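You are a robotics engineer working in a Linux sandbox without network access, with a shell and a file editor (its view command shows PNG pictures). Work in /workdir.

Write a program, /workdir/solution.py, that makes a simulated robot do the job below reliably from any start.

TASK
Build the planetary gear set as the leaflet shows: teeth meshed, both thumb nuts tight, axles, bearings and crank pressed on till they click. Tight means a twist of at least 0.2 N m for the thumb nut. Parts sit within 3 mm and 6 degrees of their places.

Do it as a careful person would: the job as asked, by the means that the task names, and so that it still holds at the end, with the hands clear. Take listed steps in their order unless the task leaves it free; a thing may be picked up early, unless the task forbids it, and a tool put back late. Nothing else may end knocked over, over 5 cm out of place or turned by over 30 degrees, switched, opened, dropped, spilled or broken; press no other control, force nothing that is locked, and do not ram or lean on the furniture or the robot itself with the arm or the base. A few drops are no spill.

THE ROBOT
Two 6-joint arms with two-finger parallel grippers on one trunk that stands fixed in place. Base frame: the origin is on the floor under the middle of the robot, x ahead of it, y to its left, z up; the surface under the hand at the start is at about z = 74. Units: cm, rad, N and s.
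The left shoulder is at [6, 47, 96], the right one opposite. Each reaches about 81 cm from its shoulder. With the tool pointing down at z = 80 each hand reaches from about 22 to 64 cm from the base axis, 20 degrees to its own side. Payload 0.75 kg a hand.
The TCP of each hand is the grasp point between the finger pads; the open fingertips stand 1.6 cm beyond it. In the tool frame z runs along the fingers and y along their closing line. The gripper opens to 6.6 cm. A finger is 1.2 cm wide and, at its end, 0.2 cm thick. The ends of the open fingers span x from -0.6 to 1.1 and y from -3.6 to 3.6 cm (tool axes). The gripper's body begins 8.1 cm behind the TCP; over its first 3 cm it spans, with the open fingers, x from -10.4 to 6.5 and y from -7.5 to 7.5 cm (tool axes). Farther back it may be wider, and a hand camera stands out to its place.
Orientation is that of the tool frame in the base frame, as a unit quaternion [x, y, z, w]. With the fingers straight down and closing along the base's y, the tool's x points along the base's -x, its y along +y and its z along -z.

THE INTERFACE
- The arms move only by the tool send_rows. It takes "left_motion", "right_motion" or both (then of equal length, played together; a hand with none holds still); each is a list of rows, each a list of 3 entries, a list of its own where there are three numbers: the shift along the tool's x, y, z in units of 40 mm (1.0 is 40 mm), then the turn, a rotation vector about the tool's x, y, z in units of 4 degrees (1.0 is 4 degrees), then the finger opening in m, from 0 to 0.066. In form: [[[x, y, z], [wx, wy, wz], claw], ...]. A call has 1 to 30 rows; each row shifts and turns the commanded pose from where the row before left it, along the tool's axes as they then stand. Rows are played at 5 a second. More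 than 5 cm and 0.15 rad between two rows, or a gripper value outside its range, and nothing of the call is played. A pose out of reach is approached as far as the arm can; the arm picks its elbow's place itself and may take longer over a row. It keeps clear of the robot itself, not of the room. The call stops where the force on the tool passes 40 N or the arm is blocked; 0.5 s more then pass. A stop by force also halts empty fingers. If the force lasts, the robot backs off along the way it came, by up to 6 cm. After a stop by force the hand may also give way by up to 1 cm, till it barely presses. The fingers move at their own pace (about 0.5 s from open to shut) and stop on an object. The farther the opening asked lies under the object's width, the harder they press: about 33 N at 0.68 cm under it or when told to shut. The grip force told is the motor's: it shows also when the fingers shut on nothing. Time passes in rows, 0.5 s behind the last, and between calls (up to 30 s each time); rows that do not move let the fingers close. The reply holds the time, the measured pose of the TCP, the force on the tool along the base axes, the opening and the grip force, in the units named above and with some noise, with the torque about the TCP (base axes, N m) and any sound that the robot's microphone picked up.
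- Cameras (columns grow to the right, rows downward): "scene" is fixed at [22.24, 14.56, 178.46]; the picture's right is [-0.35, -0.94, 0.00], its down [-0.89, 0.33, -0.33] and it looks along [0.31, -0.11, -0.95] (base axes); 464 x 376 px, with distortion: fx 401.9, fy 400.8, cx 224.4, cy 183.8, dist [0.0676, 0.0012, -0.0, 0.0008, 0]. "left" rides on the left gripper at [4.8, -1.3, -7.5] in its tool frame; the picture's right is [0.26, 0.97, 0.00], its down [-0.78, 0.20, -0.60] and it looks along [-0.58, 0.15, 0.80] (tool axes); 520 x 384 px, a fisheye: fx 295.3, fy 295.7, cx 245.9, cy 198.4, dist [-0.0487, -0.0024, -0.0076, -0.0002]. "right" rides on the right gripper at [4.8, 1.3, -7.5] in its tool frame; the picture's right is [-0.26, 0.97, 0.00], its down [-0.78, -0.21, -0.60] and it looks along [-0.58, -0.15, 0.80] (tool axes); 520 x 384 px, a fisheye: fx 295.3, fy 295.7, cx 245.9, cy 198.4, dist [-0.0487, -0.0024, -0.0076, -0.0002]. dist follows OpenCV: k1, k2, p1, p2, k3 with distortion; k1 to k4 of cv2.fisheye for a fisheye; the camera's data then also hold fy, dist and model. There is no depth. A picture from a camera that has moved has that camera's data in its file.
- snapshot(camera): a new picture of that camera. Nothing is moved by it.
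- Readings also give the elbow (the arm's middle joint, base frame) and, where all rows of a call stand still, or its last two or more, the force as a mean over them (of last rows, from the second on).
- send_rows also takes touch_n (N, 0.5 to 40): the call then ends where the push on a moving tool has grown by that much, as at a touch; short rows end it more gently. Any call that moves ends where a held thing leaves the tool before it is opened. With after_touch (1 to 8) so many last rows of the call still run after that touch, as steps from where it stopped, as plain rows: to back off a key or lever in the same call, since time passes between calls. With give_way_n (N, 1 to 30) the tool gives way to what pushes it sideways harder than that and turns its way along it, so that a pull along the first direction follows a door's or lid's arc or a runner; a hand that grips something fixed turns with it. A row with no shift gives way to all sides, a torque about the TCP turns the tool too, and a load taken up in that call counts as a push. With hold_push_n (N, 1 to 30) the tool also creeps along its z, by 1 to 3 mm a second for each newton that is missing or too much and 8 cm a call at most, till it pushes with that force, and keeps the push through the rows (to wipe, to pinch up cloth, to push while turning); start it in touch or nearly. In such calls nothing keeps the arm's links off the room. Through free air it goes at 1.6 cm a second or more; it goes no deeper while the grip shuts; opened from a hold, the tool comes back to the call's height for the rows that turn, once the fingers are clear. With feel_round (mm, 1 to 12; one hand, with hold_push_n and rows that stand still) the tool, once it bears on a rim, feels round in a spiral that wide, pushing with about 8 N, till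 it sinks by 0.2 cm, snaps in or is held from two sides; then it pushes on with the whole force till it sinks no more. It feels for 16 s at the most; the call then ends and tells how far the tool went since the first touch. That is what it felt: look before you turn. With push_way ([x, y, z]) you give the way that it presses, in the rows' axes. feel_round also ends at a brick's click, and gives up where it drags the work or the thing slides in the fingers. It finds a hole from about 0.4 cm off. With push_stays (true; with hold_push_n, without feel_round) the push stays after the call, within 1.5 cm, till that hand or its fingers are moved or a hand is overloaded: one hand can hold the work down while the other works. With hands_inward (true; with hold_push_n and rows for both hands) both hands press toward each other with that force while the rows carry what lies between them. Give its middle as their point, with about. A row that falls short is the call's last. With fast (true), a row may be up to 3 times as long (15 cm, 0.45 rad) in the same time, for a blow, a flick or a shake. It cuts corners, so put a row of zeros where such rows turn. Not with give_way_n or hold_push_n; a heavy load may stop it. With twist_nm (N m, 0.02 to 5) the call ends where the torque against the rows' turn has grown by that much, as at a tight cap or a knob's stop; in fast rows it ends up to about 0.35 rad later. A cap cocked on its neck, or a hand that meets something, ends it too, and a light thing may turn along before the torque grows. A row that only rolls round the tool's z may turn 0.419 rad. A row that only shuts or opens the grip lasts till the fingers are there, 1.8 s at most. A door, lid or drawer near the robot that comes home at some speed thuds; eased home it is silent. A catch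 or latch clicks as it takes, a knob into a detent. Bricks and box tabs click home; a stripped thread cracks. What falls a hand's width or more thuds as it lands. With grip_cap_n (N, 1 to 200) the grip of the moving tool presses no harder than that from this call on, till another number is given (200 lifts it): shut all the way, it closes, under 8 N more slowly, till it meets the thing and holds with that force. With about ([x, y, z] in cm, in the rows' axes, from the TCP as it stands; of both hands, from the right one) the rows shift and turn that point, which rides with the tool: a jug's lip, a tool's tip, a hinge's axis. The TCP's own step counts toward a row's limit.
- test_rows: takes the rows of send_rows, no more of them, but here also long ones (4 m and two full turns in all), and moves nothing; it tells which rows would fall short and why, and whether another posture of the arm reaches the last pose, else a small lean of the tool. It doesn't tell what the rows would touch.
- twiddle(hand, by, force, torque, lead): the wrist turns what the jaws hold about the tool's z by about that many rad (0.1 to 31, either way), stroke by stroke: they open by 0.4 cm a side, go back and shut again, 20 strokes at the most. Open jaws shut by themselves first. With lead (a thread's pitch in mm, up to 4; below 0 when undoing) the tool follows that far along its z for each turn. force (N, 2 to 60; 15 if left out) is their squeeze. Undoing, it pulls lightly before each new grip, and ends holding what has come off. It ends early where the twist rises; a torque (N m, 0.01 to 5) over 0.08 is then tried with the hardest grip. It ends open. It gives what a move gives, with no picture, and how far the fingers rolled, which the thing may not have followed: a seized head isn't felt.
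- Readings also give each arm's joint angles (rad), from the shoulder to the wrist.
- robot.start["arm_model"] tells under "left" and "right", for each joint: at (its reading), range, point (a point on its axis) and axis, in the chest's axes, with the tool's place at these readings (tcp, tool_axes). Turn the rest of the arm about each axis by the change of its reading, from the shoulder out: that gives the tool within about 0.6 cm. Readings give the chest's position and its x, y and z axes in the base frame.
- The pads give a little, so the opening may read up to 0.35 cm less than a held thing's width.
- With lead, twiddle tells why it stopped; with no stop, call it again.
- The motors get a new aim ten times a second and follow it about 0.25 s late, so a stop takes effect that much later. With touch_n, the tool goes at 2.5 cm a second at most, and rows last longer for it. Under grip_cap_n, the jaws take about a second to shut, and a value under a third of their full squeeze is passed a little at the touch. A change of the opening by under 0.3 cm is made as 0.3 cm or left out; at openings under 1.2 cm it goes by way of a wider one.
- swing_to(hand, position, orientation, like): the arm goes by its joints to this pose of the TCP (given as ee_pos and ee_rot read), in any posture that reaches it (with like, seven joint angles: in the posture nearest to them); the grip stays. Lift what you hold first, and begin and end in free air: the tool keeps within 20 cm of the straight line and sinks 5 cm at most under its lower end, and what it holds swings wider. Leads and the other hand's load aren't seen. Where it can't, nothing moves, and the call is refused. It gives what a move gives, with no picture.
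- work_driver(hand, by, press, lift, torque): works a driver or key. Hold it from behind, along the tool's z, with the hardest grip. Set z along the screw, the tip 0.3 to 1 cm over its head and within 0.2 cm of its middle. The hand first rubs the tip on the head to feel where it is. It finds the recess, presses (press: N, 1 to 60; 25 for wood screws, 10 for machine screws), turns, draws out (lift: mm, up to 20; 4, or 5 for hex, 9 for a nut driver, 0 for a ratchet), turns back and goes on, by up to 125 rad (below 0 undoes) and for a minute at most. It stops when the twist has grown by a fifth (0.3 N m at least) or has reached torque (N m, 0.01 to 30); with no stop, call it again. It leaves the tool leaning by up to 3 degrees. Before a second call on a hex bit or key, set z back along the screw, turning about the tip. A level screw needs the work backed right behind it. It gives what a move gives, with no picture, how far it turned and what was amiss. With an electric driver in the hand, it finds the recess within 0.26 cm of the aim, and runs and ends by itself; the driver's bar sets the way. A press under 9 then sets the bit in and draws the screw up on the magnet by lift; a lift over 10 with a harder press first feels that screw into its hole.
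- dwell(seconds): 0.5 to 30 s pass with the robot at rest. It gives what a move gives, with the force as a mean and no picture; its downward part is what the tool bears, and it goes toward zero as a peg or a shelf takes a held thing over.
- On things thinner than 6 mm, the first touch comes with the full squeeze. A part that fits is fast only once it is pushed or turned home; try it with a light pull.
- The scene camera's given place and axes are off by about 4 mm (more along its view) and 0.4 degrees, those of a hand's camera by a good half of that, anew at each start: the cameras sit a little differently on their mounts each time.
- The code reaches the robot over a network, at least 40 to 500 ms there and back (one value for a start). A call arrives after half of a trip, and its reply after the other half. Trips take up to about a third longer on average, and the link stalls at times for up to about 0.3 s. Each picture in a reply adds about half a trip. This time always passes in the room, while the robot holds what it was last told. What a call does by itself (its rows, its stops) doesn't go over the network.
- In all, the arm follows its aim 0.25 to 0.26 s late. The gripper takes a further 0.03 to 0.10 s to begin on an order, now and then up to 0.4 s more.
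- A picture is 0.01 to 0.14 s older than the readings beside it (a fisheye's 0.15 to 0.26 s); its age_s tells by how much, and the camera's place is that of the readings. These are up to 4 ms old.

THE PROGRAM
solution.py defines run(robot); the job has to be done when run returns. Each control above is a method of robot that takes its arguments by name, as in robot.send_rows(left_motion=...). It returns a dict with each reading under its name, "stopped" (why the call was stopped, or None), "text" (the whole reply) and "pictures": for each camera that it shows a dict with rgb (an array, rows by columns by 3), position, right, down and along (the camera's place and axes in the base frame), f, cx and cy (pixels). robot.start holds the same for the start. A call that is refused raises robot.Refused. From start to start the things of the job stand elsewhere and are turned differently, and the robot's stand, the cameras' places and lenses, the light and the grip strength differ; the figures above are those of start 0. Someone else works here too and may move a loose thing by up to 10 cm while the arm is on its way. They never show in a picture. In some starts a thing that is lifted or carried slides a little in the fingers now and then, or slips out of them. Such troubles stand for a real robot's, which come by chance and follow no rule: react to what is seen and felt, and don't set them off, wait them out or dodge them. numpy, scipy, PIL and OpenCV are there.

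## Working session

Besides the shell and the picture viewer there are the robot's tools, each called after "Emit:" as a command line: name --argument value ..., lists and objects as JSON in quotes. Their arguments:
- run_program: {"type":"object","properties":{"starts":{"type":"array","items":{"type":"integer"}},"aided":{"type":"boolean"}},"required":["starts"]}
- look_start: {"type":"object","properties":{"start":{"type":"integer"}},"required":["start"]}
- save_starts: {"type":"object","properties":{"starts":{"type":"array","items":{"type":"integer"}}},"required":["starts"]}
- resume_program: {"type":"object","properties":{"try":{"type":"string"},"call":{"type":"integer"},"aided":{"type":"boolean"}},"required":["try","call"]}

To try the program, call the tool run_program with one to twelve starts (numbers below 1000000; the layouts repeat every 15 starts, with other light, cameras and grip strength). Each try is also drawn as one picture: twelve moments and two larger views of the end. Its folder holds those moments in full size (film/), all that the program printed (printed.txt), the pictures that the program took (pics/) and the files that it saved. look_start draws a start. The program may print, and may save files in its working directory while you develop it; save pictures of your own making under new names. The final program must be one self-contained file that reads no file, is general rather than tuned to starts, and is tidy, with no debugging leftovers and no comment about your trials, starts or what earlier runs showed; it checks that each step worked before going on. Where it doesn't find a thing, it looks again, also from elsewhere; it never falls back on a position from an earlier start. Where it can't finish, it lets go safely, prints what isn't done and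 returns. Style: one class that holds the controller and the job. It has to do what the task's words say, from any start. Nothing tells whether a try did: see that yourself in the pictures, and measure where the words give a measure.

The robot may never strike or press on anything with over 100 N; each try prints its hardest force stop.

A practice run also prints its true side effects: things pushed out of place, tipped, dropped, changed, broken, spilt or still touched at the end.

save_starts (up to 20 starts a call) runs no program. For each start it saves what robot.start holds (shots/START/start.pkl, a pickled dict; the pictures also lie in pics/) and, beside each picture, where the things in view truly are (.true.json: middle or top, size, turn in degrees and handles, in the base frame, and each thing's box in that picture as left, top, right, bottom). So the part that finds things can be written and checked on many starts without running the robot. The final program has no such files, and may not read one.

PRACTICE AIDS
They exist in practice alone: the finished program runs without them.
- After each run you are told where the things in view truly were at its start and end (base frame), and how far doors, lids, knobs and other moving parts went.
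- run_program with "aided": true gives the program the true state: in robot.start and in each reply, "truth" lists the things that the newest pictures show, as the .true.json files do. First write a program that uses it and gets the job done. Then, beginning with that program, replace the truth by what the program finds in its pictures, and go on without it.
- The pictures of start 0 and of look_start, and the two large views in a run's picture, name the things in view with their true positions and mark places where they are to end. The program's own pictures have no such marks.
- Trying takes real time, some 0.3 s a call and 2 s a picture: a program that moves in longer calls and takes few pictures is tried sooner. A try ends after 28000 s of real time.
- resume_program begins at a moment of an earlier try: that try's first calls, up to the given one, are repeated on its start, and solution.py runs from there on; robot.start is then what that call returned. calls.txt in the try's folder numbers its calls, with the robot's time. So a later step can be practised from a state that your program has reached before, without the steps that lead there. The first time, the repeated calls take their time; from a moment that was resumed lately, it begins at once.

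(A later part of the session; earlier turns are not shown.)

```bash
cd /workdir && cat src/g_job.py
```

```text
    # ------------------------------------------------------------ mounting

    def built(self, kind):
        return [part for part in self.parts if part.kind == kind and part.built]

    def fitting_yaws(self, kind, seat):
        """The turns on the plate at which a part fits; a gear's teeth must face the gaps of those that are there."""
        if kind not in ("planet", "sun"):
            return np.array(yaws_of(kind))
        phases = []
        for other in self.built("ring" if kind == "planet" else "planet"):
            frame = self.on_plate(other.frame)
            toward = np.angle((seat[:2] - frame[:2, 3]) @ [1, 1j])
            phases.append(toward + 3 * (yaw_of(frame) + np.pi / 36 - toward) if kind == "planet"
                          else 2 * toward - yaw_of(frame) - np.pi / 12)
        self.trace("phases", np.degrees(wrap(np.array(phases), np.pi / 6)))
        return (np.angle(np.exp(12j * np.array(phases)).sum()) + 2 * np.pi * np.arange(12)) / 12

    def lying_place(self, hand, part, goal):
        """A free place to lay a toppled part at, from which it can be turned up; the hold, and its merit."""
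        lean = np.radians(lean_of(part.frame) if 80 < lean_of(part.frame) < 130 else 90)
        places = [resting(part.kind, place @ upright(0, 0, 0, azimuth) @ pose(np.zeros(3), rot_y(lean)))
                  for place in self.free_places(hand, part)[:9:8] for azimuth in np.radians(np.arange(0, 360, 30))]
        return max(((place, *self.two_holds((hand, hand), part, place, goal)) for place in places),
                   key=lambda option: option[2])

    def turn_up(self, part):
        """Takes a toppled part a step nearer to standing on the table."""
        hand = nearer_hand(part.frame[:3, 3])
        options = [(goal, *self.best_hold(hand, part, goal)) for goal in self.free_places(hand, part)[:25:8]]
        goal, held, merit = max(options, key=lambda option: option[2])
        self.trace("turn up", part.kind, merit)
        if merit < 0.5:
            goal, held, merit = self.lying_place(hand, part, goal)
        self.take(hand, part, held)
        self.set_down(hand, part, goal)

    def fetch(self, part, goal):
        """Gets a part into the right hand; the left hand first passes over one that lies beyond it."""
        for _ in range(6):
            if self.carried:
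                return
            if lean_of(part.frame) > TOPPLED:
                self.turn_up(part)
                continue
            held, merit = self.best_hold("right", part, goal)
            self.trace("fetch", part.kind, merit)
            if merit > 3 or (held is not None and part.frame[1, 3] < 0):
                self.take("right", part, held)
                continue
            place, held, merit = self.passing_place(part, goal)
            self.trace("pass", part.kind, merit)
            if place is not None:
                self.take("left", part, held)
                self.set_down("left", part, place)
            elif part.kind == "bridge":
                self.draw_nearer("left", part)
        if not self.carried:
            raise RuntimeError(f"the {part.kind} is out of reach")

    def hover(self, part, seat, height):
        """Holds a part at a height over its seat and measures it there with the plate.

        The bridge would hide its seats, so it is held to one side of them and then to the other.
        """
        hand, yaws = "right", self.fitting_yaws(part.kind, seat)
        self.level_plate()
        tool = self.planned_pose(hand, part, part.held, self.plate.frame @ pose(seat), LEAVING, yaws)
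        stands = [raised(tool, height - seat[2])]
        if part.kind == "bridge":
            shifts = [(5 * tool[:3, 0] + aside * tool[:3, 1]) * [1, 1, 0] for aside in (4.5, -4.5)]
            stands = [self.within_reach(hand, shifted(stands[0], shift)) for shift in shifts]
        self.travel(hand, stands[0])
        view = self.look(hand)
        doubt = self.measure_plate(view)
        for stand in stands[1:]:
            self.travel(hand, stand)
            view = self.look(hand)
            self.spot_plate(view, doubt + PLATE_DOUBT / 100)
        self.spot_held(view, part)
        for other in self.built({"planet": "ring", "sun": "planet"}.get(part.kind)):
            self.spot(view, other, 0.2 if other.kind == "ring" else 0.1, 4, rise=0.02)

    def lay_ring(self, ring, seat):
        """Lowers the ring between the posts and the axles onto the plate."""
        for height in (POST_TOP + 1.2, PLATE_TOP + 1.0):
            self.hover(ring, seat, height)
        self.come_down("right", apply(self.plate.frame, seat), ring.held[:3, 3])
        self.push("right", 3, ring.held[:3, 3])
        self.slide_ring(ring, seat)

    def slide_ring(self, ring, seat):
        """Slides the held ring over the plate to its middle."""
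        hand, place, point = "right", apply(self.plate.frame, seat), ring.held[:3, 3]
        sag = self.sag[hand]
        for _ in range(8):
            miss = place - apply(self.tool(hand), point)
            self.trace("lay", 10 * miss, self.reply[hand + "_force"])
            if np.hypot(*miss[:2]) < 0.08 and (miss[2] > -0.06 or self.load(hand) > 3):
                break
            self.nudge(hand, np.r_[miss[:2], -0.08 * (miss[2] < -0.06 and self.load(hand) < 3)], 0, point, 0.008)
        self.sag[hand] = sag

    def centre_ring(self, ring, seat):
        """Takes the ring by its wall where it lies round the axles, and slides it to the middle."""
        hand = "right"
        self.grasp(hand, ring, self.best_hold(hand, ring, ring.frame)[0])
        view = self.look(hand)
        self.measure_plate(view)
        self.spot_held(view, ring)
        self.slide_ring(ring, np.r_[seat[:2], self.on_plate(ring.frame)[2, 3]])
        self.release(hand, ring)

    def ring_shift(self, seat):
        """By how much the ring has shifted toward the axle at a seat, so that it leaves the planet less room."""
        return -self.on_plate(self.built("ring")[0].frame)[:2, 3] @ seat[:2] / np.hypot(*seat[:2])

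    def insert(self, part, seat, mouth):
        """Starts a held part into its mouth and runs it down; a miss turns the knob's peg away, so it gets one try."""
        hand, kind = "right", part.kind
        over = {"sun": 4.0, "bridge": SHAFT_TOP}.get(kind, mouth) + 1.2
        keyed, wiggle = kind in ("planet", "sun", "bridge"), 0.01 if kind == "bridge" else 0.03
        for attempt in range(1 if kind == "knob" else 3):
            self.hover(part, seat, over)
            if kind == "planet" and self.ring_shift(seat) > CRAMPED + 0.06 * (attempt == 0):
                raise Mishap("the ring leaves the planet no room")
            held, point, frame = part.held, part.held[:3, 3], self.on_plate(part.frame)
            yaw = yaw_of(frame) + keyed * min(wrap(self.fitting_yaws(kind, seat) - yaw_of(frame)), key=abs)
            line = self.plate.frame @ upright(*seat[:2], 0, yaw)
            if keyed or lean_of(frame) > 2.5 or apart(frame[:3, 3], seat) > 0.8:
                self.go(hand, line @ pose((mouth + (1.9 if kind == "bridge" else 0.8)) * UP) @ inverse(held), pace=1)
            if kind == "bridge":
                self.come_down(hand, apply(line, (SHAFT_TOP + 0.2) * UP), point)
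            end = {"bearing": seat[2] - np.clip(point[2] - 1.85, 0.1, 0.5), "nut": mouth - 0.8}.get(kind, seat[2])
            shallow = mouth - end < 0.7
            enough = min(0.2, mouth - end) if shallow else 0.4 if kind == "bridge" else 0.3
            depth = self.rub_in(hand, held, line @ pose(mouth * UP), 0.4 if kind == "sun" else enough,
                                3 if kind == "bridge" else 4, wiggle)
            self.trace("entered", kind, depth > enough, 10 * depth)
            if kind == "axle" and depth < -0.5:
                part.held = held @ pose(depth * UP)
            if kind == "bridge" and depth > enough:
                self.rub_in(hand, held, line @ pose(THREAD_END * UP), enough, 3, wiggle)
            if depth > enough:
                rest = 0 if shallow else self.slide_down(hand, point, apply(line, end * UP)[2], 1.3 * wiggle)
                if rest < (0.9 if kind in PRESSED else 0.4):
                    return
            self.push(hand, 0, point)
            lift = apply(line, over * UP)[2] - (self.tool(hand) @ part.held)[2, 3]
            self.go(hand, raised(self.tool(hand), lift), pace=0.6, free=False)
        raise Mishap(f"the {kind} doesn't go onto its seat")

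    def regrip(self, nut, foot):
        """Opens the fingers round a nut, rolls back, looks where it is and grips it; tells whether they have it."""
        hand = "right"
        self.grip(hand, 3.8)
        tool, place = self.tool(hand), apply(self.plate.frame, foot)
        if lean_of(tool) < 177.5 or apply(tool, NUT_FOOT)[2] < place[2] - 0.25:
            axes = turn(np.cross(UP, tool[:3, 2])) @ tool[:3, :3]
            self.go(hand, pose(np.r_[apply(tool, NUT_FOOT)[:2], place[2] + 0.1], axes) @ pose(-NUT_FOOT), pace=0.5)
        self.roll(hand, -2.4 - self.joints(hand)[5])
        nut.frame = self.plate.frame @ pose(foot)
        if self.spot(self.look(hand), nut, 0.4, 16, rise=0.12):
            self.put_plate(shifted(self.plate.frame, (nut.frame[:3, 3] - place) * [1, 1, 0]))
        for _ in range(3):
            miss = apply(self.plate.frame, foot) - apply(self.tool(hand), NUT_FOOT)
            if np.hypot(*miss[:2]) > 0.12 or abs(miss[2]) > 0.17:
                self.nudge(hand, miss, 0, NUT_FOOT)
        return abs(self.grip(hand, 0) - GRIPS["nut"][1]) < 0.5

    def screw_down(self, nut, seat):
        """Runs a held nut down its post in strokes of the wrist, and pulls it tight."""
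        hand, turned, frictions = "right", 0.0, [0.04]
        self.carried = None
        for stroke in range(16):
            start = self.joints(hand)[5]
            stopped = self.roll(hand, 2.4 - start, pace=0.3, twist_nm=0.15)["stopped"]
            turned += self.joints(hand)[5] - start
            self.trace("stroke", turned, self.on_plate(self.tool(hand) @ pose(TIPS * UP))[:3, 3] * 10, round(180 - lean_of(self.tool(hand)), 1), self.reply[hand + "_force"], 100 * self.reply[hand + "_ft_torque"][2])
            nut.fast = bool(stopped) and self.tighten(TIGHT + max(np.median(frictions), 0.03))
            if nut.fast:
                break
            frictions.append(self.reply[hand + "_ft_torque"][2])
            if stroke == 0 or stopped:
                self.push(hand, 0, NUT_FOOT)
            if not self.regrip(nut, seat + max(THREAD - LEAD * turned, 0) * UP):
                break

    def tighten(self, twist):
        """Turns a nut on in small steps, pressing the plate down so that it stays; tells whether it got tight."""
        hand, twists = "right", [0.0]
        self.push(hand, 14, NUT_FOOT)
        while len(twists) <= 10 and abs(self.opening(hand) - GRIPS["nut"][1]) < 0.5:
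            if np.mean(twists[-2:]) > twist:
                self.push(hand, 0, NUT_FOOT)
                return True
            twists.append(self.roll(hand, 0.05, rest=2)[hand + "_ft_torque"][2])
            self.trace("tight", 100 * self.reply[hand + "_ft_torque"][2], self.reply[hand + "_force"], 10 * self.on_plate(self.tool(hand) @ pose(TIPS * UP))[2, 3])
        return False

    def press_on(self, part, seat, most):
        """Presses a part that stands in its mouth home with upright fingertips; an axle is pressed on its flange."""
        hand, (opening, height) = "right", FACES[part.kind]
        self.level_plate()
        face, over = seat + height * UP, SHAPES[part.kind]["height"] - height + 1.5
        yaws = [0, np.pi] if part.kind == "bearing" and self.built("bridge") else None
        tool = self.planned_pose(hand, part, inverse(hand_pose([0, 0, height + 0.5], 0)), self.plate.frame @ pose(seat),
                                 0, yaws, TABLE + face[2] + over + 0.5)
        self.travel(hand, raised(tool, over), 2.0 if part.kind == "axle" else opening)
        self.measure_plate(self.look(hand))
        self.go(hand, shifted(tool, apply(self.plate.frame, face + 1.2 * UP) - apply(tool, TIPS)), pace=0.7)
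        if part.kind == "bearing":
            rim = pose(apply(self.plate.frame, face + 0.6 * UP), tool[:3, :3])
            self.rub_in(hand, pose(TIPS), rim, 0.22, 4, 0.02)
        else:
            self.come_down(hand, apply(self.plate.frame, face + 0.4 * UP))
        if part.kind == "axle":
            self.grip(hand, opening)
        self.press_home(hand, most)
        self.trace("pressed", 10 * (self.tips(hand) - apply(self.plate.frame, face)), self.opening(hand))
        if part.kind == "axle":
            self.grip(hand, 2.0)
        self.go(hand, self.within_reach(hand, raised(self.tool(hand), over + 0.5)), pace=1, free=False)
        part.frame = self.plate.frame @ upright(*seat, yaw_of(self.on_plate(part.frame)))

    def inspect(self, part, seat):
        """Looks at a part on its seat; tells whether it shows there."""
        hand, place = "right", apply(self.plate.frame, seat)
        height = max(place[2] + SHAPES[part.kind]["height"] + 2.5, 85)
        for turned in (0, 0.6, -0.6):
            self.travel(hand, self.outlook(hand, place, height, turned), OPEN, height)
            view = self.look(hand)
            part.frame = self.plate.frame @ upright(*seat, yaw_of(self.on_plate(part.frame)))
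            self.measure_plate(view)
            part.frame = self.plate.frame @ upright(*seat, yaw_of(self.on_plate(part.frame)))
            slack, rise = (0.3, 0.05) if part.kind == "ring" else (0.04, 0.4)
            if self.spot(view, part, slack, 6, rise, share=0.42 if part.kind == "sun" else 0.55):
                self.trace("OFF", part.kind, 10 * (self.on_plate(part.frame)[:3, 3] - seat))
                return True
        return False

    def find_peg(self, knob):
        """Gives the foot of the crank's peg on the plate, as seen from its own side with the knob out of the way."""
        hand, crank = "right", self.built("crank")[0]
        if knob.frame[2, 3] > crank.frame[2, 3]:
            self.fetch(knob, knob.frame)
            self.put_down()
        top = apply(crank.frame, PEG[2] * UP)
        azimuth = facing = bearing(hand, top)
        for attempt in range(4):
            self.travel(hand, hand_pose(top + 2 * UP - 5 * heading(azimuth), azimuth), OPEN)
            view = self.look(hand)
            self.measure_plate(view)
            angle = peg_turn(view, crank.frame)
            self.trace("peg", np.degrees(wrap(angle)))
            crank.frame = crank.frame @ upright(0, 0, 0, angle)
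            if attempt and abs(wrap(angle)) < 0.15:
                return apply(self.on_plate(crank.frame), PEG)
            azimuth = facing + np.clip(wrap(yaw_of(crank.frame) + np.pi - facing), -1.7, 1.7) + 0.2 * attempt
        raise Mishap("the crank's peg isn't to be seen")

    def sits(self, part, seat, above, aside=0.4):
        """Whether a part that isn't held stands over its seat, no more than so much above it and aside."""
        frame = self.on_plate(part.frame)
        return (part is not self.carried and lean_of(frame) < 10 and frame[2, 3] < seat[2] + above
                and apart(frame[:3, 3], seat) < aside)

    def put_on(self, part, seat, mouth):
        """Fetches a part and puts it onto its seat, as far as that goes with it in the fingers."""
        hand, kind = "right", part.kind
        lowest = seat + (kind == "bearing") * 0.6 * UP
        self.fetch(part, self.plate.frame @ pose(lowest))
        if kind == "ring":
            self.lay_ring(part, seat)
        else:
            self.insert(part, lowest, mouth)
        if kind == "nut":
            self.screw_down(part, seat)
        elif kind in PRESSED and kind != "bearing":
            self.press_home(hand, 0 if kind == "knob" else 17, part.held[:3, 3])
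        elif kind in ("sun", "collar"):
            self.push(hand, 5, part.held[:3, 3])
            self.push(hand, 0, part.held[:3, 3])
        self.release(hand, part)
        part.frame = self.plate.frame @ upright(*seat, yaw_of(self.on_plate(part.frame)))

    def install(self, part, seat, mouth):
        """Brings a part onto its seat from wherever it is, makes it fast there, and checks it.

        Axles and the knob are checked by their click alone, other pressed parts by their click and a look.
        """
        kind, before = part.kind, self.reply
        if self.site_fault(self.plate_state()) > 1.5 and not self.built("ring"):
            self.bring_plate_near()
        if kind in PRESSED:
            part.fast = not self.clicks_due
        if kind == "knob" and not part.fast:
            seat = self.find_peg(part)
        if kind == "planet" and self.ring_shift(seat) > CRAMPED:
            self.persist(self.install, self.built("ring")[0], PLATE_TOP * UP, PLATE_TOP)
        if kind == "ring" and self.sits(part, seat, HOME, 1.0):
            self.centre_ring(part, seat)
        elif not part.fast and not self.sits(part, seat, PLAY.get(kind, HOME)):
            self.put_on(part, seat, mouth)
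        elif kind == "nut" and not part.fast:
            self.grasp("right", part, holds_of(kind, 0.0, False)[0])
            self.screw_down(part, seat)
            self.release("right", part)
        part.seated = True
        for most in (33, 40):
            if kind in FACES and self.clicks_due:
                self.press_on(part, seat, most)
        if kind in ("axle", "knob"):
            part.lost = bool(self.clicks_due)
        elif self.reply is not before:
            self.insist(self.inspect(part, seat), part)
        home = {"nut": part.fast and self.sits(part, seat, HOME), "ring": self.sits(part, seat, HOME, 0.18)}.get(
            kind, kind in PRESSED or self.sits(part, seat, PLAY.get(kind, HOME)))
        if not home or (kind in FACES and self.clicks_due):
            part.fast, part.strayed = False, True
            raise Mishap(f"the {kind} isn't home")
        at = np.r_[self.on_plate(part.frame)[:2, 3], seat[2]] if kind in ("ring", "knob") else seat
        part.frame, part.built = self.plate.frame @ upright(*at, yaw_of(self.on_plate(part.frame))), True
```

```bash
cd /workdir && cat src/h_top.py; cat runs/045_start109/say.txt | head -150
```

```text
    # ------------------------------------------------------------ the job

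    def find_plate(self):
        """Looks for the plate where it was, and then all over the table; gives the view that shows it."""
        hand = "right"
        for place, turned in [(self.plate.frame[:3, 3], turned) for turned in (0, 0.5, -0.5)] + [
                (np.array([x, -y, TABLE]), 0) for x, y in OUTLOOKS]:
            self.travel(hand, self.outlook(hand, place, 91, turned))
            view = self.look(hand)
            if self.trace_plate(view):
                self.spot_plate(view)
                self.level_plate()
                self.plate.lost = False
                return view
        raise RuntimeError("the base plate is nowhere to be seen")

    def sockets(self, kind):
        """The places at which a part's foot may be in or on a seat of the plate or a place of the rack."""
        feet = [apply(self.plate.frame, np.r_[seat[:2], z]) for other, seat, mouth in STEPS if other == kind
                for z in np.arange(seat[2], mouth + 0.1, 0.25)]
        return np.array(feet + [apply(self.loose("rack")[0].frame, at) for at in RACK.get(kind, ())])

    def locate(self, part, views, place, reach):
        """Seeks a part round a place in several views, in any attitude; gives the best frame and its merit."""
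        kind, colour = part.kind, SHAPES[part.kind]["colour"]
        known = [other for other in self.others(part) if not other.lost]
        alike = [(SHAPES["post"], self.plate.frame @ pose(post)) for post in POSTS]
        alike += [(SHAPES["shaft"], other.frame) for other in known if other.kind == "sun"]
        alike += [(SHAPES[other.kind], other.frame) for other in known if other.kind not in ("plate", "rack")
                  and SHAPES[other.kind]["colour"] in (set(VIVID) & {colour} or (None, "white", "dark"))]
        for view in views:
            masked = view["blind"].copy()
            for other in alike:
                paint(view, *other, masked)
            view["masked"] = cv2.dilate(masked, np.ones((7, 7), np.uint8))
        steps = np.arange(-reach, reach, 0.25)
        grid = np.stack(np.meshgrid(steps, steps), axis=-1).reshape(-1, 2) + place[:2]
        grid = grid[(apart(grid, place) < reach) & (grid[:, 0] > self.front) & (grid[:, 0] < BENCH[1, 0])]
        grid, options, fits = np.c_[grid, ground(grid, known)], [], []
        for axes in attitudes(kind):
            lying = resting(kind, pose(-axes[:, 2] * SHAPES[kind]["height"] / 2, axes))
            feet = grid + lying[:3, 3] - TABLE * UP
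            options += likely_frames(views, lambda frame: self.form_of(kind, frame), axes,
                                     np.vstack([feet, self.sockets(kind)]) if lean_of(lying) < 4 else feet)
        spin = TOOTH_PITCH.get(kind, 0.1 if kind == "bridge" else EXACT)
        for _, frame in sorted(options, key=lambda option: 0.01 * apart(option[1][:3, 3], place) - option[0])[:12]:
            standing = lean_of(frame) < 4
            unlikely = 0.01 * apart(frame[:3, 3], place) + (0 if standing else 0.15 if part.held is None else 0.02)
            for lean in (0.005, 0.2) if standing else (0.02, 0.15):
                doubt = part_doubt(frame, 0.3, 0.12 + lean, lean, spin)
                share, fit = fit_views(views, self.form_of(kind, frame), frame, doubt)
                if lean_of(inverse(frame) @ fit) < 30:
                    fits.append((fit, share - 0.3 * lean - unlikely))
        self.debug = fits, options
        return max(fits, key=lambda fit: fit[1], default=(None, 0.0))

    def look_round(self, part, place, height):
        """Three views of a place from different sides, with the fingertips as near to a height as may be."""
        hand, views = nearer_hand(place), []
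        points = hand_points(hand, OPEN)
        for turned in (0, 0.7, -0.7):
            tools = [self.outlook(hand, place, level, turned) for level in np.arange(height, 92)]
            tool = next((tool for tool in tools if clearance(apply(tool, points), self.others(part)) > 1), tools[-1])
            self.travel(hand, tool, OPEN)
            views.append(self.look(hand))
        return views

    def find(self, part):
        """Looks for a lost part where it was and then all over the table; what seems to be it is checked from near."""
        if self.working:
            self.rise(self.working, self.tips(self.working)[2] + 2, pace=1)
        form, last = SHAPES[part.kind], part.frame[:3, 3]
        spots = [np.array([x, side * y, TABLE]) for x, y in OUTLOOKS for side in (1, -1)]
        for place in [np.r_[last[:2], TABLE + 1], *sorted(spots, key=lambda spot: apart(spot, last))]:
            frame, merit = self.locate(part, self.look_round(part, place, 89), place, 13)
            self.trace("sought", part.kind, place, merit)
            if merit > 0.3:
                middle = apply(frame, form["height"] / 2 * UP)
                top = apply(frame, surface_of(part.kind))[:, 2].max()
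                height = min(top + 3.5 + form["radius"] + 2 * (part.kind == "sun"), 89)
                frame, merit = self.locate(part, self.look_round(part, middle, height), middle, 2.5)
                self.trace("checked", part.kind, merit, *([] if frame is None else [frame[:3, 3], frame[:3, 2] * 10]))
                if merit > (0.42 if part.kind == "axle" else 0.55):
                    part.frame = levelled(frame) if lean_of(frame) < 7 else frame
                    part.lost, part.seated, part.strayed = False, False, True
                    return
        raise RuntimeError(f"the {part.kind} is nowhere to be seen")

    def put_down(self):
        """Puts the carried part on the first free place that the hand serves well."""
        hand, part = self.working, self.carried
        places = self.free_places(hand, part)[:60:6]
        merits = [min(self.best_pose(hand, part, part.held, place, LEAVING)[1], 3) for place in places]
        self.set_down(hand, part, places[np.argmax(merits)])

    def persist(self, action, part, *arguments):
        """Does something with a part, and begins anew after each mishap."""
        for _ in range(8):
            try:
                if self.plate.lost:
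                    self.find_plate()
                elif self.carried:
                    self.put_down()
                if part.lost:
                    self.find(part)
                return action(part, *arguments)
            except Mishap as mishap:
                print(f"Trying again: {mishap}.")
                self.trace("MISHAP", str(mishap))
        raise RuntimeError(f"the {part.kind} can't be handled")

    def do_step(self, kind, seat, mouth):
        part = min(self.loose(kind), key=lambda part: apart(part.frame[:3, 3], SHOULDER["right"]))
        self.clicks_due += kind in PRESSED
        self.persist(self.install, part, seat, mouth)

    def let_go(self):
        """Puts down what is still held and takes the hand clear."""
        hand, part = self.working, self.carried
        try:
            if part:
                self.put_down()
        except (Mishap, RuntimeError, self.robot.Refused) as trouble:
            print(f"The {part.kind} can't be put on the table: {trouble}.")
        try:
            if self.carried:
                self.release(hand, part)
            self.park()
        except (Mishap, RuntimeError, self.robot.Refused) as trouble:
            print(f"The hand can't be taken clear: {trouble}.")

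    def build(self):
        """Does the job, or as much of it as can be done."""
        steps = list(STEPS)
        try:
            self.set_up()
            self.bring_plate_near()
            while steps:
                self.do_step(*steps[0])
                steps.pop(0)
        except (Mishap, RuntimeError, self.robot.Refused) as trouble:
            print(f"Stopping: {trouble}.")
        self.let_go()
        print("Not mounted: " + ", ".join(kind for kind, _, _ in steps) + "." if steps else "The gear set is built.")


def run(robot):
    GearSetBuilder(robot).build()
===== -2  0 0
    spot fingers 1.0 [-1.1  1.7 -0.3] 
    spot fingers 1.0 [ 3.8 -1.8  0.5] 
    spot plate 0.81 293 [-8.7  5.4 -0.4] [-1.3  2.   0.1] [0.5 0.4 0.7] 
    joints 0.04 [ -0.    2.8   0.1 -34.2 -11.9 -18.3] [ 0.  -0.  -0.4] [ 0. -0.  0.  0. -0.  0.] [ 0.  0. -0.] 
    spot plate 0.81 292 [ 0.4 -1.1 -1. ] [ 0.1 -0.4  0. ] [0.6 0.2 0.5] 
    joints 0.38 [ -0.    0.9   0.9 -35.4  -7.7  -7.5] [ 0.   0.  -0.2] [ 0. -0. -0. -0. -0.  0.] [ 0. -0. -0.] 
    spot plate 0.75 272 [-0.5  1.7  0. ] [-0.2  0.1 -0.1] [0.3 0.8 0.7] 
    joints 0.53 [  0.   -1.3   2.7 -34.7  -6.5  -8.2] [ 0.  -0.  -0.6] [-0.  0.  0. -0. -0. -0.] [ 0. -0.  0.] 
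    spot plate 0.75 271 [-0.8  0.   1. ] [-0.1  0.3 -0. ] [0.4 0.3 0.5] 
    joints 0.55 [  0.   -0.7   0.6 -34.5  -5.7 -11.6] [ 0.   0.  -1.2] [-0. -0.  0.  0.  0.  0.] [ 0. -0. -0.] 
    spot plate 0.71 246 [-0.7  0.8  0.9] [-0.1  0.3 -0.1] [0.5 0.5 0.6] 
    joints 0.56 [ -0.    0.5  -2.  -35.   -4.5 -12.1] [ 0.   0.  -1.6] [-0. -0.  0. -0.  0.  0.] [ 0.  0. -0.] 
    spot plate 0.88 245 [ 0.2 -7.2  1.3] [-2.7 -3.6  2.4] [0.4 0.2 0.6] 
    joints 0.52 [ 14.9  -1.    0.1 -34.8  -4.9 -12.8] [-0.9  0.5 -1.8] [-26.4  -1.4  -0.2  67.6  22.8  31.6] [ 0.9 -0.5  0.8] 
    spot plate 0.8 278 [ 0.8 -0.1  1. ] [-0.2 -0.2 -0.3] [0.2 0.3 0.4] 
    joints 0.54 [ 14.4  -1.   -0.  -34.8  -4.9 -12.6] [-0.9  0.4 -1.8] [-27.7   1.3  -3.   69.8  24.   27.1] [ 0.9 -0.4  1. ] 
    spot plate 0.82 217 [-0.9 -0.4 -2.3] [0.1 0.5 0.2] [0.4 0.1 0.5] 
    joints 0.62 [ 14.9  -1.   -0.  -34.8  -4.8 -12.7] [-0.8  0.4 -1.8] [-24.5  -2.1  -3.7  64.2  26.9  33.3] [ 0.8 -0.4 -0.4] 
    spot plate 0.85 213 [ 0.5 -1.5  0.5] [-0.4 -0.6 -0.5] [0.4 0.2 0.5] 
    joints 0.69 [ 17.9  -2.7   2.2 -34.1  -5.3 -16.2] [-0.8  2.3 -2. ] [-17.8  -2.5  -3.5  61.7  28.3  46.4] [ 0.8 -2.3 -0.4] 
    spot plate 0.81 240 [-0.  -0.  -0.1] [-0.3 -0.2 -0.1] [0.3 0.1 0.4] 
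    joints 0.66 [ 17.9  -2.7   2.2 -34.1  -5.3 -16.2] [-0.8  2.2 -2. ] [-18.5  -3.   -3.   62.9  28.1  45.1] [ 0.8 -2.2 -0.5] 
    spot sun 1.0 15 [-1.  -2.2  0. ] [ 0.  -0.  11.3] 
    spot crank 1.0 76 [-0.3  0.2 -0.1] [-0.  0. -0.] 
    stock crank [-3.9  4.6] 
    spot knob 0.96 90 [ 0.   0.1 -0.1] [-0.1 -0.1  0. ] 
    spot collar 1.0 68 [-0.5  0.5 -0.1] [-0.  0. -0.] 
    spot nut 0.98 78 [-0.1  0.5  0.9] [ -0.    0.  -13.4] 
    spot nut 0.95 76 [-0.   1.1  0.9] [ 0.  -0.   5.9] 
    spot nut 0.72 18 [ 11.2 -12.5   0.7] [  0.   -0.  -10.3] 
    spot sleeve 0.92 88 [-4.8 -1.4 -0.2] [-0.1 -0.   0. ] 
    spot sleeve 0.9 81 [-4.4  0.3 -0.2] [ 0.  -0.1 -0. ] 
    spot sun 0.65 35 [ 0.  -0.3  0.1] [0.  0.  3.1] 
    spot crank 1.0 76 [-0.6 -0.2 -0.1] [-0. -0. -0.] 
    stock crank [ 1.7 -1.6] 
    spot knob 0.92 85 [-0.  -0.9 -0.1] [0.1 0.  0. ] 
    stock knob [2.  0.2] 
    spot collar 0.94 64 [-0.7 -0.6 -0. ] [-0.   0.1  0. ] 
    stock collar [ 1.7 -0. ] 
    spot nut 0.79 63 [-0.6  3.9  0.4] [ 0.  -0.  18.7] 
    spot nut 0.79 63 [-0.3  4.9  0.2] [ 0.   0.  30.5] 
    stock nut [ 2.1 -1. ] 
    stock nut [ 2.3 -0.7] 
    spot sleeve 0.65 22 [-0.8 -0.3 -0. ] [ 0. -0. -0.] 
    spot sleeve 0.88 74 [-7.9 -4.7 -0.5] [ 0.2 -0.1  0. ] 
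    stock sleeve [2.1 0.4] 
    spot sun 0.86 72 [1.2 0.3 0.1] [ 0.1 -0.   3.6] 
    stock sun [-1.7  0.8] 
    spot crank 1.0 35 [-3.4  1.4  0.1] [ 0.  -0.1 -0. ] 
    spot nut 0.42 34 [-1.4  1.2 -0.1] [ 0.   0.  11.9] 
    spot nut 0.36 29 [-2.3  1.2 -0.2] [0.  0.  9.8] 
    spot sleeve 0.91 87 [-0.6 -0.5 -0. ] [ 0.1 -0.2 -0. ] 
    spot sleeve 0.65 62 [-0.7 -4.5 -0.2] [ 0.1 -0.1 -0. ] 
    stock sleeve [-1.2  0.4] 
    spot ring 0.8 172 [-0.4  0.5 -1. ] [-0.2  0.1  5.1] 
    stock ring [ 1.4 -0.1] 
    spot bridge 0.95 131 [ 6.6 12.9  0.1] [-0.3  0.1 -2.6] 
    stock bridge [-0.1 -3.4] 
    spot sun 0.74 48 [-0.8  0.6 -0. ] [ 0.  -0.  13.8] 
    stock sun [-3.8  1.3] 
    spot planet 0.75 66 [-0.7 -1.2 -0. ] [-0.   0.  -6.6] 
    spot planet 0.78 69 [-0.9 -1.3 -0. ] [ 0.   0.1 20.6] 
    stock planet [ 0.6 -2.5] 
    stock planet [ 1.4 -4.3] 
    spot collar 1.0 68 [-0.2  0.9 -0. ] [ 0.1  0.  -0. ] 
    stock collar [-2.7  0.2] 
    spot nut 0.95 76 [-0.1  0.3  0.8] [-0.  -0.  -6.5] 
    spot nut 0.94 75 [-0.1 -0.2  0.7] [-0.  -0.  27.3] 
    spot nut 0.31 19 [11.6 -8.9  0.5] [  0.   -0.  -13.2] 
    stock nut [-3.2  1.7] 
    stock nut [-3.4  1.4] 
    spot sleeve 0.84 81 [-4.5  2.6 -0.2] [-0.1  0.  -0. ] 
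    spot sleeve 0.92 88 [-5.5  6.4 -0.4] [-0.1 -0.  -0. ] 
    stock sleeve [-0.9 -0.3] 
    stock sleeve [-1.2 -1.8] 
    spot ring 0.93 184 [-3.6 -5.5 -1.5] [ 0.2  0.2 11.3] 
    stock ring [1.2 0.6] 
    spot bridge 0.99 137 [ 1.2  0.2 -0.8] [ 0.   0.  -0.1] 
    stock bridge [2.2 1.9] 
    spot planet 0.89 94 [-0.2 -0.2 -0.1] [-0.1 -0.1 28.8] 
    spot planet 0.81 78 [-0.2 -0.3 -0.1] [-0.  -0.1 23.7] 
    spot planet 0.89 76 [-0.6 -0.2 -0.2] [-0.1 -0.  15.7] 
    spot planet 0.79 26 [ 0.4 -2.8 -0.1] [-0.  0.  5.] 
    spot planet 0.0 0 [0. 0. 0.] [0. 0. 0.] 
    stock planet [2.2 2.6] 
    stock planet [3.6 1.8] 
    spot sleeve 0.81 34 [-2.6 -4.2  0. ] [-0.2 -0.3 -0. ] 
    spot ring 0.89 82 [ 8.1  0.7 -0.5] [ 0.2 -0.1 -3.9] 
    stock ring [0.  2.3] 
    spot sun 0.67 10 [ 0.5 -2.1  0.1] [-0.   0.  10.5] 
    spot planet 0.86 66 [-1.3  0.7 -0.1] [ -0.1   0.1 -16.6] 
    spot planet 0.89 73 [-0.2  0.9 -0.1] [-0.  -0.  10.6] 
    spot planet 0.93 81 [-0.2  0.4 -0.2] [ -0.1  -0.1 -12.5] 
    stock planet [-0.3  1. ] 
    stock planet [-0.5  1.7] 
    stock planet [1.8 4.8] 
    spot knob 0.0 0 [0. 0. 0.] [0. 0. 0.] 
    spot sleeve 0.82 27 [-0.3  1.8 -0.1] [ 0.1 -0.   0. ] 
    spot ring 0.87 191 [ 0.6 -0.7 -1.8] [0.3 0.  5.2] 
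    stock ring [ 0.3 -2.1] 
    spot bridge 0.52 28 [-6.5 -2.8 -0.2] [ 0.   0.  -6.8] 
    spot sun 0.29 20 [-1.6 -4.3 -0.1] [-0.  -0.1 12.2] 
    spot planet 0.94 96 [-0.1  0.  -0.1] [-0.1 -0.1  1.7] 
    spot planet 0.95 101 [ 0.1 -0.2 -0.1] [ 0.1 -0.1  7.9] 
    spot planet 0.7 16 [-3.4 -0.4 -0.1] [-0.  -0.1 22.8] 
    stock planet [0.9 0.6] 
    stock planet [ 2.  -0.7] 
    spot nut 0.38 18 [ -3.7 -10.2   0.5] [ 0.   0.  18.3] 
    spot sun 0.81 67 [1.2 0.4 0. ] [ 0.  0. 25.] 
    stock sun [ 4.2 -1.3] 
    spot nut 0.32 26 [-2.1  0.3  0.1] [-0.  0.  4.] 
    spot nut 0.5 40 [-1.9  2.3 -0.3] [0.  0.  7.3] 
    spot nut 0.5 8 [-2.8 -7.2  0.1] [ 0.  -0.  20.8] 
    spot nut 0.31 25 [1.5 0.9 0.1] [-0.  -0.  -6.7] 
    spot nut 0.95 20 [-2.6  0.2 -0. ] [0.  0.1 2.6] 
    spot sleeve 1.0 96 [ 0.2 -0.4 -0.1] [ 0.2 -0.3  0. ] 
    spot sleeve 0.64 37 [-0.8 -5.8 -0.3] [ 0.2  0.2 -0. ] 
    stock sleeve [1.3 2. ] 
    spot bearing 0.95 53 [0.8 1.2 0.6] [ 0.1 -0.   0. ] 
    spot bearing 0.96 54 [1.1 1.5 1.1] [ 0.  -0.1 -0. ] 
CHECKPOINT setup 67
front 37.28276705511626 [-0.97  0.49 -0.  ]
plate [62.23 -7.28] -72
ring [51.36 13.75] -80
bridge [67.47 17.75] -102
sun [ 61.64 -30.41] -50
crank [ 47.51 -43.35] -22
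planet [57.65 33.17] -40
planet [57.68 24.98] -9
planet [46.4  25.16] -45
knob [ 41.88 -35.65] -133
collar [ 43.9  -32.28] -65
nut [ 42.11 -25.86] -42
nut [ 42.74 -19.94] -60
sleeve [ 51.23 -25.24] -48
sleeve [ 54.18 -33.34] -147
planet [46.47 35.22] -117
rack [ 67.8  -32.93] -66
axle [ 70.36 -38.68] -66
axle [ 68.65 -34.84] -66
axle [ 66.94 -31.01] -66
axle [ 65.24 -27.17] -66
bearing [ 64.17 -35.78] -66
bearing [ 66.23 -40.31] -66
===== -1  67 97
    plan [20.5  9.7 10.7] 
    fetch sleeve 8.0 
    spot sleeve 0.97 93 [ 1.8  0.8 -0.1] [-0.1 -0.   0. ] 
    spot sleeve 0.95 91 [ 0.7 -0.3 -0.4] [-0.1 -0.   0. ] 
```

```bash
cd /workdir && awk '/===== 4 /,0' runs/045_start109/say.txt | cut -c1-170 | head -150; ls runs/045_start109 | head -30; cat pic.py calls.py
```

```text
===== 4 axle 359 520
    fetch axle 5.92 
    spot axle 0.82 33 [-1.8 -0.  -0. ] [-0.2 -0.   0. ] 
    spot axle 0.75 30 [-0.  -0.1  0.4] [-0.  0. -0.] 
    gripped axle [ 0.5  0.7 -0.2] 0.65 28.0 
    spot plate 0.79 117 [ 0.6 -0.7  0.9] [-0.  -0.2  0.3] [0.1 0.1 0.2] 
    held axle 0.7 30 [-0.1 -0.2 -2.3] [-1.2 -0.  -0. ] 0.7 30 [-0.1 -0.2 -2.3] [-1.2 -0.  -0. ] 
    rub [ 2.2 -0.7  7. ] [-0.3 -0.5  0.1] [-0.1  0.3  0.7] 
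    rub [-2.3  1.4  2.5] [-0.4  0.9 -0.2] [-1.3  0.3  0.7] 
    rub [ 0.8 -1.9 -1.1] [-0.8 -0.2 -0.3] [-1.1 -0.3  0.8] 
    rub [ 0.7 -0.9 -1.4] [-0.7 -0.2 -0.1] [-1.1 -2.1  2.2] 
    rub [ 1.3 -0.6 -1.6] [-0.7 -0.3 -0.1] [ 0.  -1.7  8.3] 
    rub [ 0.3 -0.2 -1.7] [-0.7 -0.   0.4] [ 0.6 -1.   3.6] 
    rub [-0.6  0.  -1.6] [-0.5  0.8 -0.4] [-0.6 -0.5  6. ] 
    rub [ 0.6  0.1 -1.8] [-0.7  0.3 -0.5] [-1.8 -2.5 10.1] 
    rub [ 0.5  0.5 -1.4] [-0.6 -0.   0.6] [0.9 0.7 6.4] 
    rub [-0.2  0.6 -1.4] [-0.6  0.5 -0.1] [ 0.7 -0.9  8. ] 
    rub [ 0.6  0.5 -1.5] [-0.5  0.4 -0.2] [-1.9 -2.5 10.1] 
    rub [ 0.7  0.7 -1.5] [-0.4  0.2  0.3] [0.8 0.1 5.9] 
    rub [-1.2  0.8 -1.4] [-0.5  1.   0.1] [ 0.9 -0.6  4.5] 
    rub [-0.9  0.5 -1.6] [-0.5  0.9 -0.1] [-2.2  0.1  8.2] 
    rub [ 0.4 -0.6 -1.9] [-0.7  0.2  0.2] [0.1 0.5 5. ] 
    rub [ 1.6 -0.8 -2.1] [-0.7  0.   0.3] [-1.9 -0.7  5.3] 
    rub [ 1.5 -0.9 -2. ] [-0.5  0.5 -0.5] [2.5 1.1 7.4] 
    rub [-0.2 -0.2 -1.9] [-0.8  0.6  0.2] [1.3 1.  5.3] 
    rub [-1.  -0.1 -1.8] [-0.4  1.   0.1] [2.5 2.  7.4] 
    rub [-1.2 -0.2 -1.9] [-0.5  1.2 -0.4] [0.1 0.3 8.2] 
    rub [-0.7 -0.3 -2. ] [-0.4  0.5  0.6] [-1.9 -1.1 11.9] 
    entered axle False 1.98 
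    spot plate 0.78 111 [0.3 0.2 1. ] [-0.  -0.1 -0. ] [0.1 0.1 0.2] 
    held axle 0.63 29 [-0.6 -0.5 -0. ] [-0.1 -0.5 -0. ] 0.63 29 [-0.6 -0.5 -0. ] [-0.1 -0.5 -0. ] 
    rub [ 0.4 -0.4  5.4] [-0.1 -0.   0.1] [-0.5 -0.6  1. ] 
    rub [ 0.  -0.2  3.2] [-0.2 -0.1  0. ] [0.1 1.1 1. ] 
    rub [-0.7  0.1  1.8] [-0.3  0.2 -0.2] [0.1 0.3 1.6] 
    rub [ 0.5 -0.7  0.4] [-0.4 -0.4  0.3] [ 0.8 -0.2  1.4] 
    rub [-2.4  1.6 -0.8] [-0.4  0.6 -0.4] [-0.5 -1.5  1.2] 
    rub [ 0.7 -0.7 -1.9] [-0.9 -0.7 -0. ] [ 0.  -0.1  1.5] 
    rub [-0.3  1.6 -1.7] [-0.6 -0.3  0.6] [-0.5 -0.7  1.5] 
    rub [ 0.1  1.1 -2.1] [-0.5 -0.  -0.5] [-3.4  0.   3.5] 
    rub [ 1.9 -2.9 -1.8] [-0.5 -1.   0.3] [0.8 0.1 1.3] 
    rub [ 0.7 -2.7 -2. ] [-0.7 -0.4 -0. ] [ 1.4 -1.   3.8] 
    rub [ 0.7 -2.  -2.1] [-0.5 -0.  -0.7] [ 1.9 -0.4  5.5] 
    rub [ 0.1 -1.7 -2.3] [-0.5 -0.1 -0.3] [0.5 0.5 4.1] 
    rub [-0.4 -1.2 -2.2] [-0.6  0.1 -0. ] [ 2.7 -0.2  4. ] 
    rub [-0.1 -0.8 -2. ] [-0.5 -0.1  0.3] [-0.4 -2.6  5.6] 
    rub [ 0.8 -0.1 -2.4] [-0.6 -0.3 -0.1] [-0.3 -0.8  4.2] 
    rub [ 1.6  1.  -2.5] [-0.8 -0.4 -0.2] [-0.7 -1.3  5.8] 
    rub [ 0.7  1.8 -2.3] [-0.5  0.1  0.1] [3.2 0.9 4.5] 
    rub [-0.7  2.2 -2. ] [-0.3  0.3  0.5] [3.3 1.3 3.4] 
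    rub [-1.4  2.1 -2. ] [-0.4  0.9 -0.5] [0.9 0.7 3.8] 
    rub [-1.   1.9 -2.1] [-0.4  0.2  0.6] [-1.4 -0.7  8.2] 
    entered axle False 2.13 
    spot plate 0.8 119 [-0.6 -0.3  1.4] [ 0.1  0.  -0. ] [0.1 0.1 0.2] 
    held axle 0.64 30 [-0.3 -0.5 -0.1] [-0.6  0.4 -0. ] 0.64 30 [-0.3 -0.5 -0.1] [-0.6  0.4 -0. ] 
    rub [ 1.9 -1.3  5.6] [-0.4 -0.6 -0.7] [-0.2 -0.2  1.2] 
    rub [-1.1  0.4  3. ] [-0.7 -0.   0.1] [-1.3 -0.9  0.9] 
    rub [1.1 0.6 1.3] [-0.8 -0.7  0.4] [0.3 0.7 1.6] 
    rub [-1.   0.2 -2.1] [-0.6 -0.   0.2] [-0.4  0.2  1. ] 
    rub [ 0.1 -1.3 -2.8] [-0.9 -0.2 -0.5] [-3.6 -2.6  7.9] 
    rub [ 1.5 -1.1 -2.6] [-0.7 -0.7 -0.3] [-1.9 -3.2  4.6] 
    rub [ 0.1 -0.4 -2.7] [-0.9 -0.3  0. ] [-0.4 -1.9  3.5] 
    rub [ 0.2  0.1 -2.7] [-0.9 -0.4  0.4] [-0.3 -1.8  4.3] 
    rub [-0.4  0.1 -2.6] [-0.7  0.1 -0. ] [0.4 0.2 3.9] 
    rub [ 0.6  0.1 -3. ] [-0.6 -0.  -0.4] [-3.5 -3.  11.5] 
    rub [ 0.5  0.3 -2.8] [-0.8 -0.4  0.3] [-0.1 -0.4  6.5] 
    rub [ 0.3  0.4 -2.7] [-0.7  0.  -0.2] [1.5 1.9 4.1] 
    rub [-0.2  0.5 -2.6] [-0.7  0.1  0.2] [1.6 0.8 6.1] 
    rub [-0.9  0.3 -2.7] [-0.6  0.5  0. ] [2.  1.6 5.2] 
    rub [-0.8  0.1 -2.8] [-0.7  0.5 -0.4] [-2.1 -1.2 10.9] 
    rub [-0.7  0.  -2.8] [-0.8  0.2  0.1] [-3.4 -0.5 10.1] 
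    rub [ 0.4  0.7 -3.1] [-0.7 -0.3  0.2] [-3.9 -2.5 11.5] 
    entered axle True 3.06 
    slide [-0.1  0.1  8.9] [-1.8 -0.8  9.6] 
    slide [-0.2  0.1  8.9] [-0.2  0.9  6.3] 
    slide [2.3 1.6 8.4] [-5.5 -3.1 15.1] 
    slide [2.1 2.  8.3] [-0.5  0.3 11. ] 
    slide [2.1 2.2 8.2] [ 0.7  0.5 11.5] 
    press 8 75.56 [-0.7 -0.6 10.5] 1 
    press 14 75.55 [ 1.1  1.  13.8] 1 
    press 20 75.54 [ 1.2  0.4 21.4] 1 
    spot plate 0.76 128 [ 0.3  0.9 -0.8] [-0.2  0.   0.2] [0.2 0.1 0.4] 
    press 8 75.98 [-1.  -1.4  3.6] 1 
    press 14 75.9 [ 0.  -0.2 11.7] 1 
    press 20 75.79 [ 1.4  1.1 15.7] 1 
    press 26 75.79 [ 1.3  1.8 18.6] 1 
    press 32 75.78 [ 0.8  1.5 24.6] 1 
    press 38 75.77 [-0.3 -0.7 27.3] 1 
    press 44 75.76 [ 0.5  1.6 31.9] 1 
    press 50 75.75 [ 1.  -0.3 36.8] 1 
    pressed [-3.  -2.8  0.1] 0.68 
    spot plate 0.73 119 [ 0.5  0.1 -0.3] [-0.5  0.1 -0.5] [0.2 0.1 0.3] 
    press 8 76.17 [-0.8 -0.7  6.1] 1 
    press 14 75.92 [-1.3  0.1 13. ] 1 
    press 20 75.9 [ 0.9  0.2 18.9] 1 
    press 26 75.76 [-0.4 -0.5 23.1] 1 
    press 32 75.75 [-0.5 -0.1 30.2] 1 
    press 38 75.74 [-0.4 -0.1 35.1] 1 
    press 44 75.73 [ 1.4  0.5 37.1] 1 
    STOPPED stopped in row 3 (right hand): the force on the tool passed its limit at 43 N (the readings are from after the stop); the commanded pose is now the measured o
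    press 50 75.79 [-2.3 -1.5  4.7] 1 stops so far: 1, the hardest at 43 N | stopped in row 3 (right hand): the force on the tool passed its limit at 43 N (the readings a
    pressed [-2.5 -2.2 -1.2] 0.68 stops so far: 1, the hardest at 43 N
    MISHAP the axle isn't home stops so far: 1, the hardest at 43 N
    sought axle [ 48.5 -19.5  75. ] 0.32 stops so far: 1, the hardest at 43 N
    checked axle 0.2 [ 48.6 -19.4  74.4] [ 0.1 -0.1 10. ] stops so far: 1, the hardest at 43 N
    sought axle [ 48. -20.  74.] 0.27 stops so far: 1, the hardest at 43 N
    sought axle [ 62. -12.  74.] 0.21 stops so far: 1, the hardest at 43 N
    sought axle [44. -4. 74.] 0.24 stops so far: 1, the hardest at 43 N
    sought axle [ 62. -32.  74.] 0.13 stops so far: 1, the hardest at 43 N
    sought axle [ 48. -42.  74.] 0.18 stops so far: 1, the hardest at 43 N
    sought axle [44.  4. 74.] 0.14 stops so far: 1, the hardest at 43 N
    sought axle [ 68. -38.  74.] 0.01 stops so far: 1, the hardest at 43 N
    sought axle [62. 12. 74.] 0.11 stops so far: 1, the hardest at 43 N
    sought axle [ 60. -52.  74.] -0.03 stops so far: 1, the hardest at 43 N
    sought axle [48. 20. 74.] 0.14 stops so far: 1, the hardest at 43 N
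    sought axle [62. 32. 74.] 0.05 stops so far: 1, the hardest at 43 N
    sought axle [68. 38. 74.] -0.03 stops so far: 1, the hardest at 43 N
    sought axle [48. 42. 74.] 0.09 stops so far: 1, the hardest at 43 N
    sought axle [60. 52. 74.] 0.14 stops so far: 1, the hardest at 43 N
Traceback (most recent call last):
  File "/workdir/job.py", line 18, in drive
    else: b.do_step(*STEPS[k]); checkpoint(b,str(k))
          ~~~~~~~~~^^^^^^^^^^^
  File "/workdir/gear.py", line 2166, in do_step
    self.persist(self.install, part, seat, mouth)
    ~~~~~~~~~~~~^^^^^^^^^^^^^^^^^^^^^^^^^^^^^^^^^
  File "/workdir/gear.py", line 2156, in persist
    self.find(part)
    ~~~~~~~~~^^^^^^
  File "/workdir/gear.py", line 2138, in find
    raise RuntimeError(f"the {part.kind} is nowhere to be seen")
RuntimeError: the axle is nowhere to be seen

FAILED 4 RuntimeError('the axle is nowhere to be seen')
calls.txt
ck_0.pkl
ck_1.pkl
ck_2.pkl
ck_3.pkl
ck_setup.pkl
ck_site.pkl
film
film.png
log.pkl
pics
printed.txt
say.txt
solution.py
"""pic.py RUN cols k call... : pictures by call number -> v/b.png"""
import sys,cv2; from devrun import *; from mont import mont
run,cols,k=sys.argv[1],int(sys.argv[2]),float(sys.argv[3]); L={n:(kw['camera'],r['pictures'][kw['camera']]['rgb']) for name,n,kw,r in load(run) if name=='snapshot'}
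ims=[];lab=[]
for a in sys.argv[4:]:
    a,*box=a.split(':'); n=int(a); n=sorted(L)[n] if n<0 else min(L,key=lambda m:abs(m-n)); cam,im=L[n]; im=np.ascontiguousarray(im[...,::-1])
    if cam!='scene': im=cv2.rotate(im,cv2.ROTATE_180)
    if box: x0,y0,x1,y1=map(int,box[0].split(',')); im=im[y0:y1,x0:x1]
    ims.append(im); lab.append(n)
mont(ims,cols,k,labels=lab)
import sys; from devrun import *
run,a,b=sys.argv[1],int(sys.argv[2]),int(sys.argv[3]); h=sys.argv[4] if len(sys.argv)>4 else 'right'
for name,n,kw,r in load(run):
    if a<=n<=b:
        if name=='snapshot': print(n,'snap',kw['camera']); continue
        if isinstance(r,str): print(n,'REFUSED',r); continue
        m=kw.get('right_motion') or kw.get('left_motion') or [[0,0,0]]
        print(n,len(m),'t',r['t'],r[h+'_ee_pos'],'F',r[h+'_force'],'Tz',r[h+'_ft_torque'][2],'claw %.1f'%(100*m[-1][2]),r[h+'_gripper_width'],r[h+'_grip_force'],(r['stopped'] or '')[:70],r.get('heard') or '')
```

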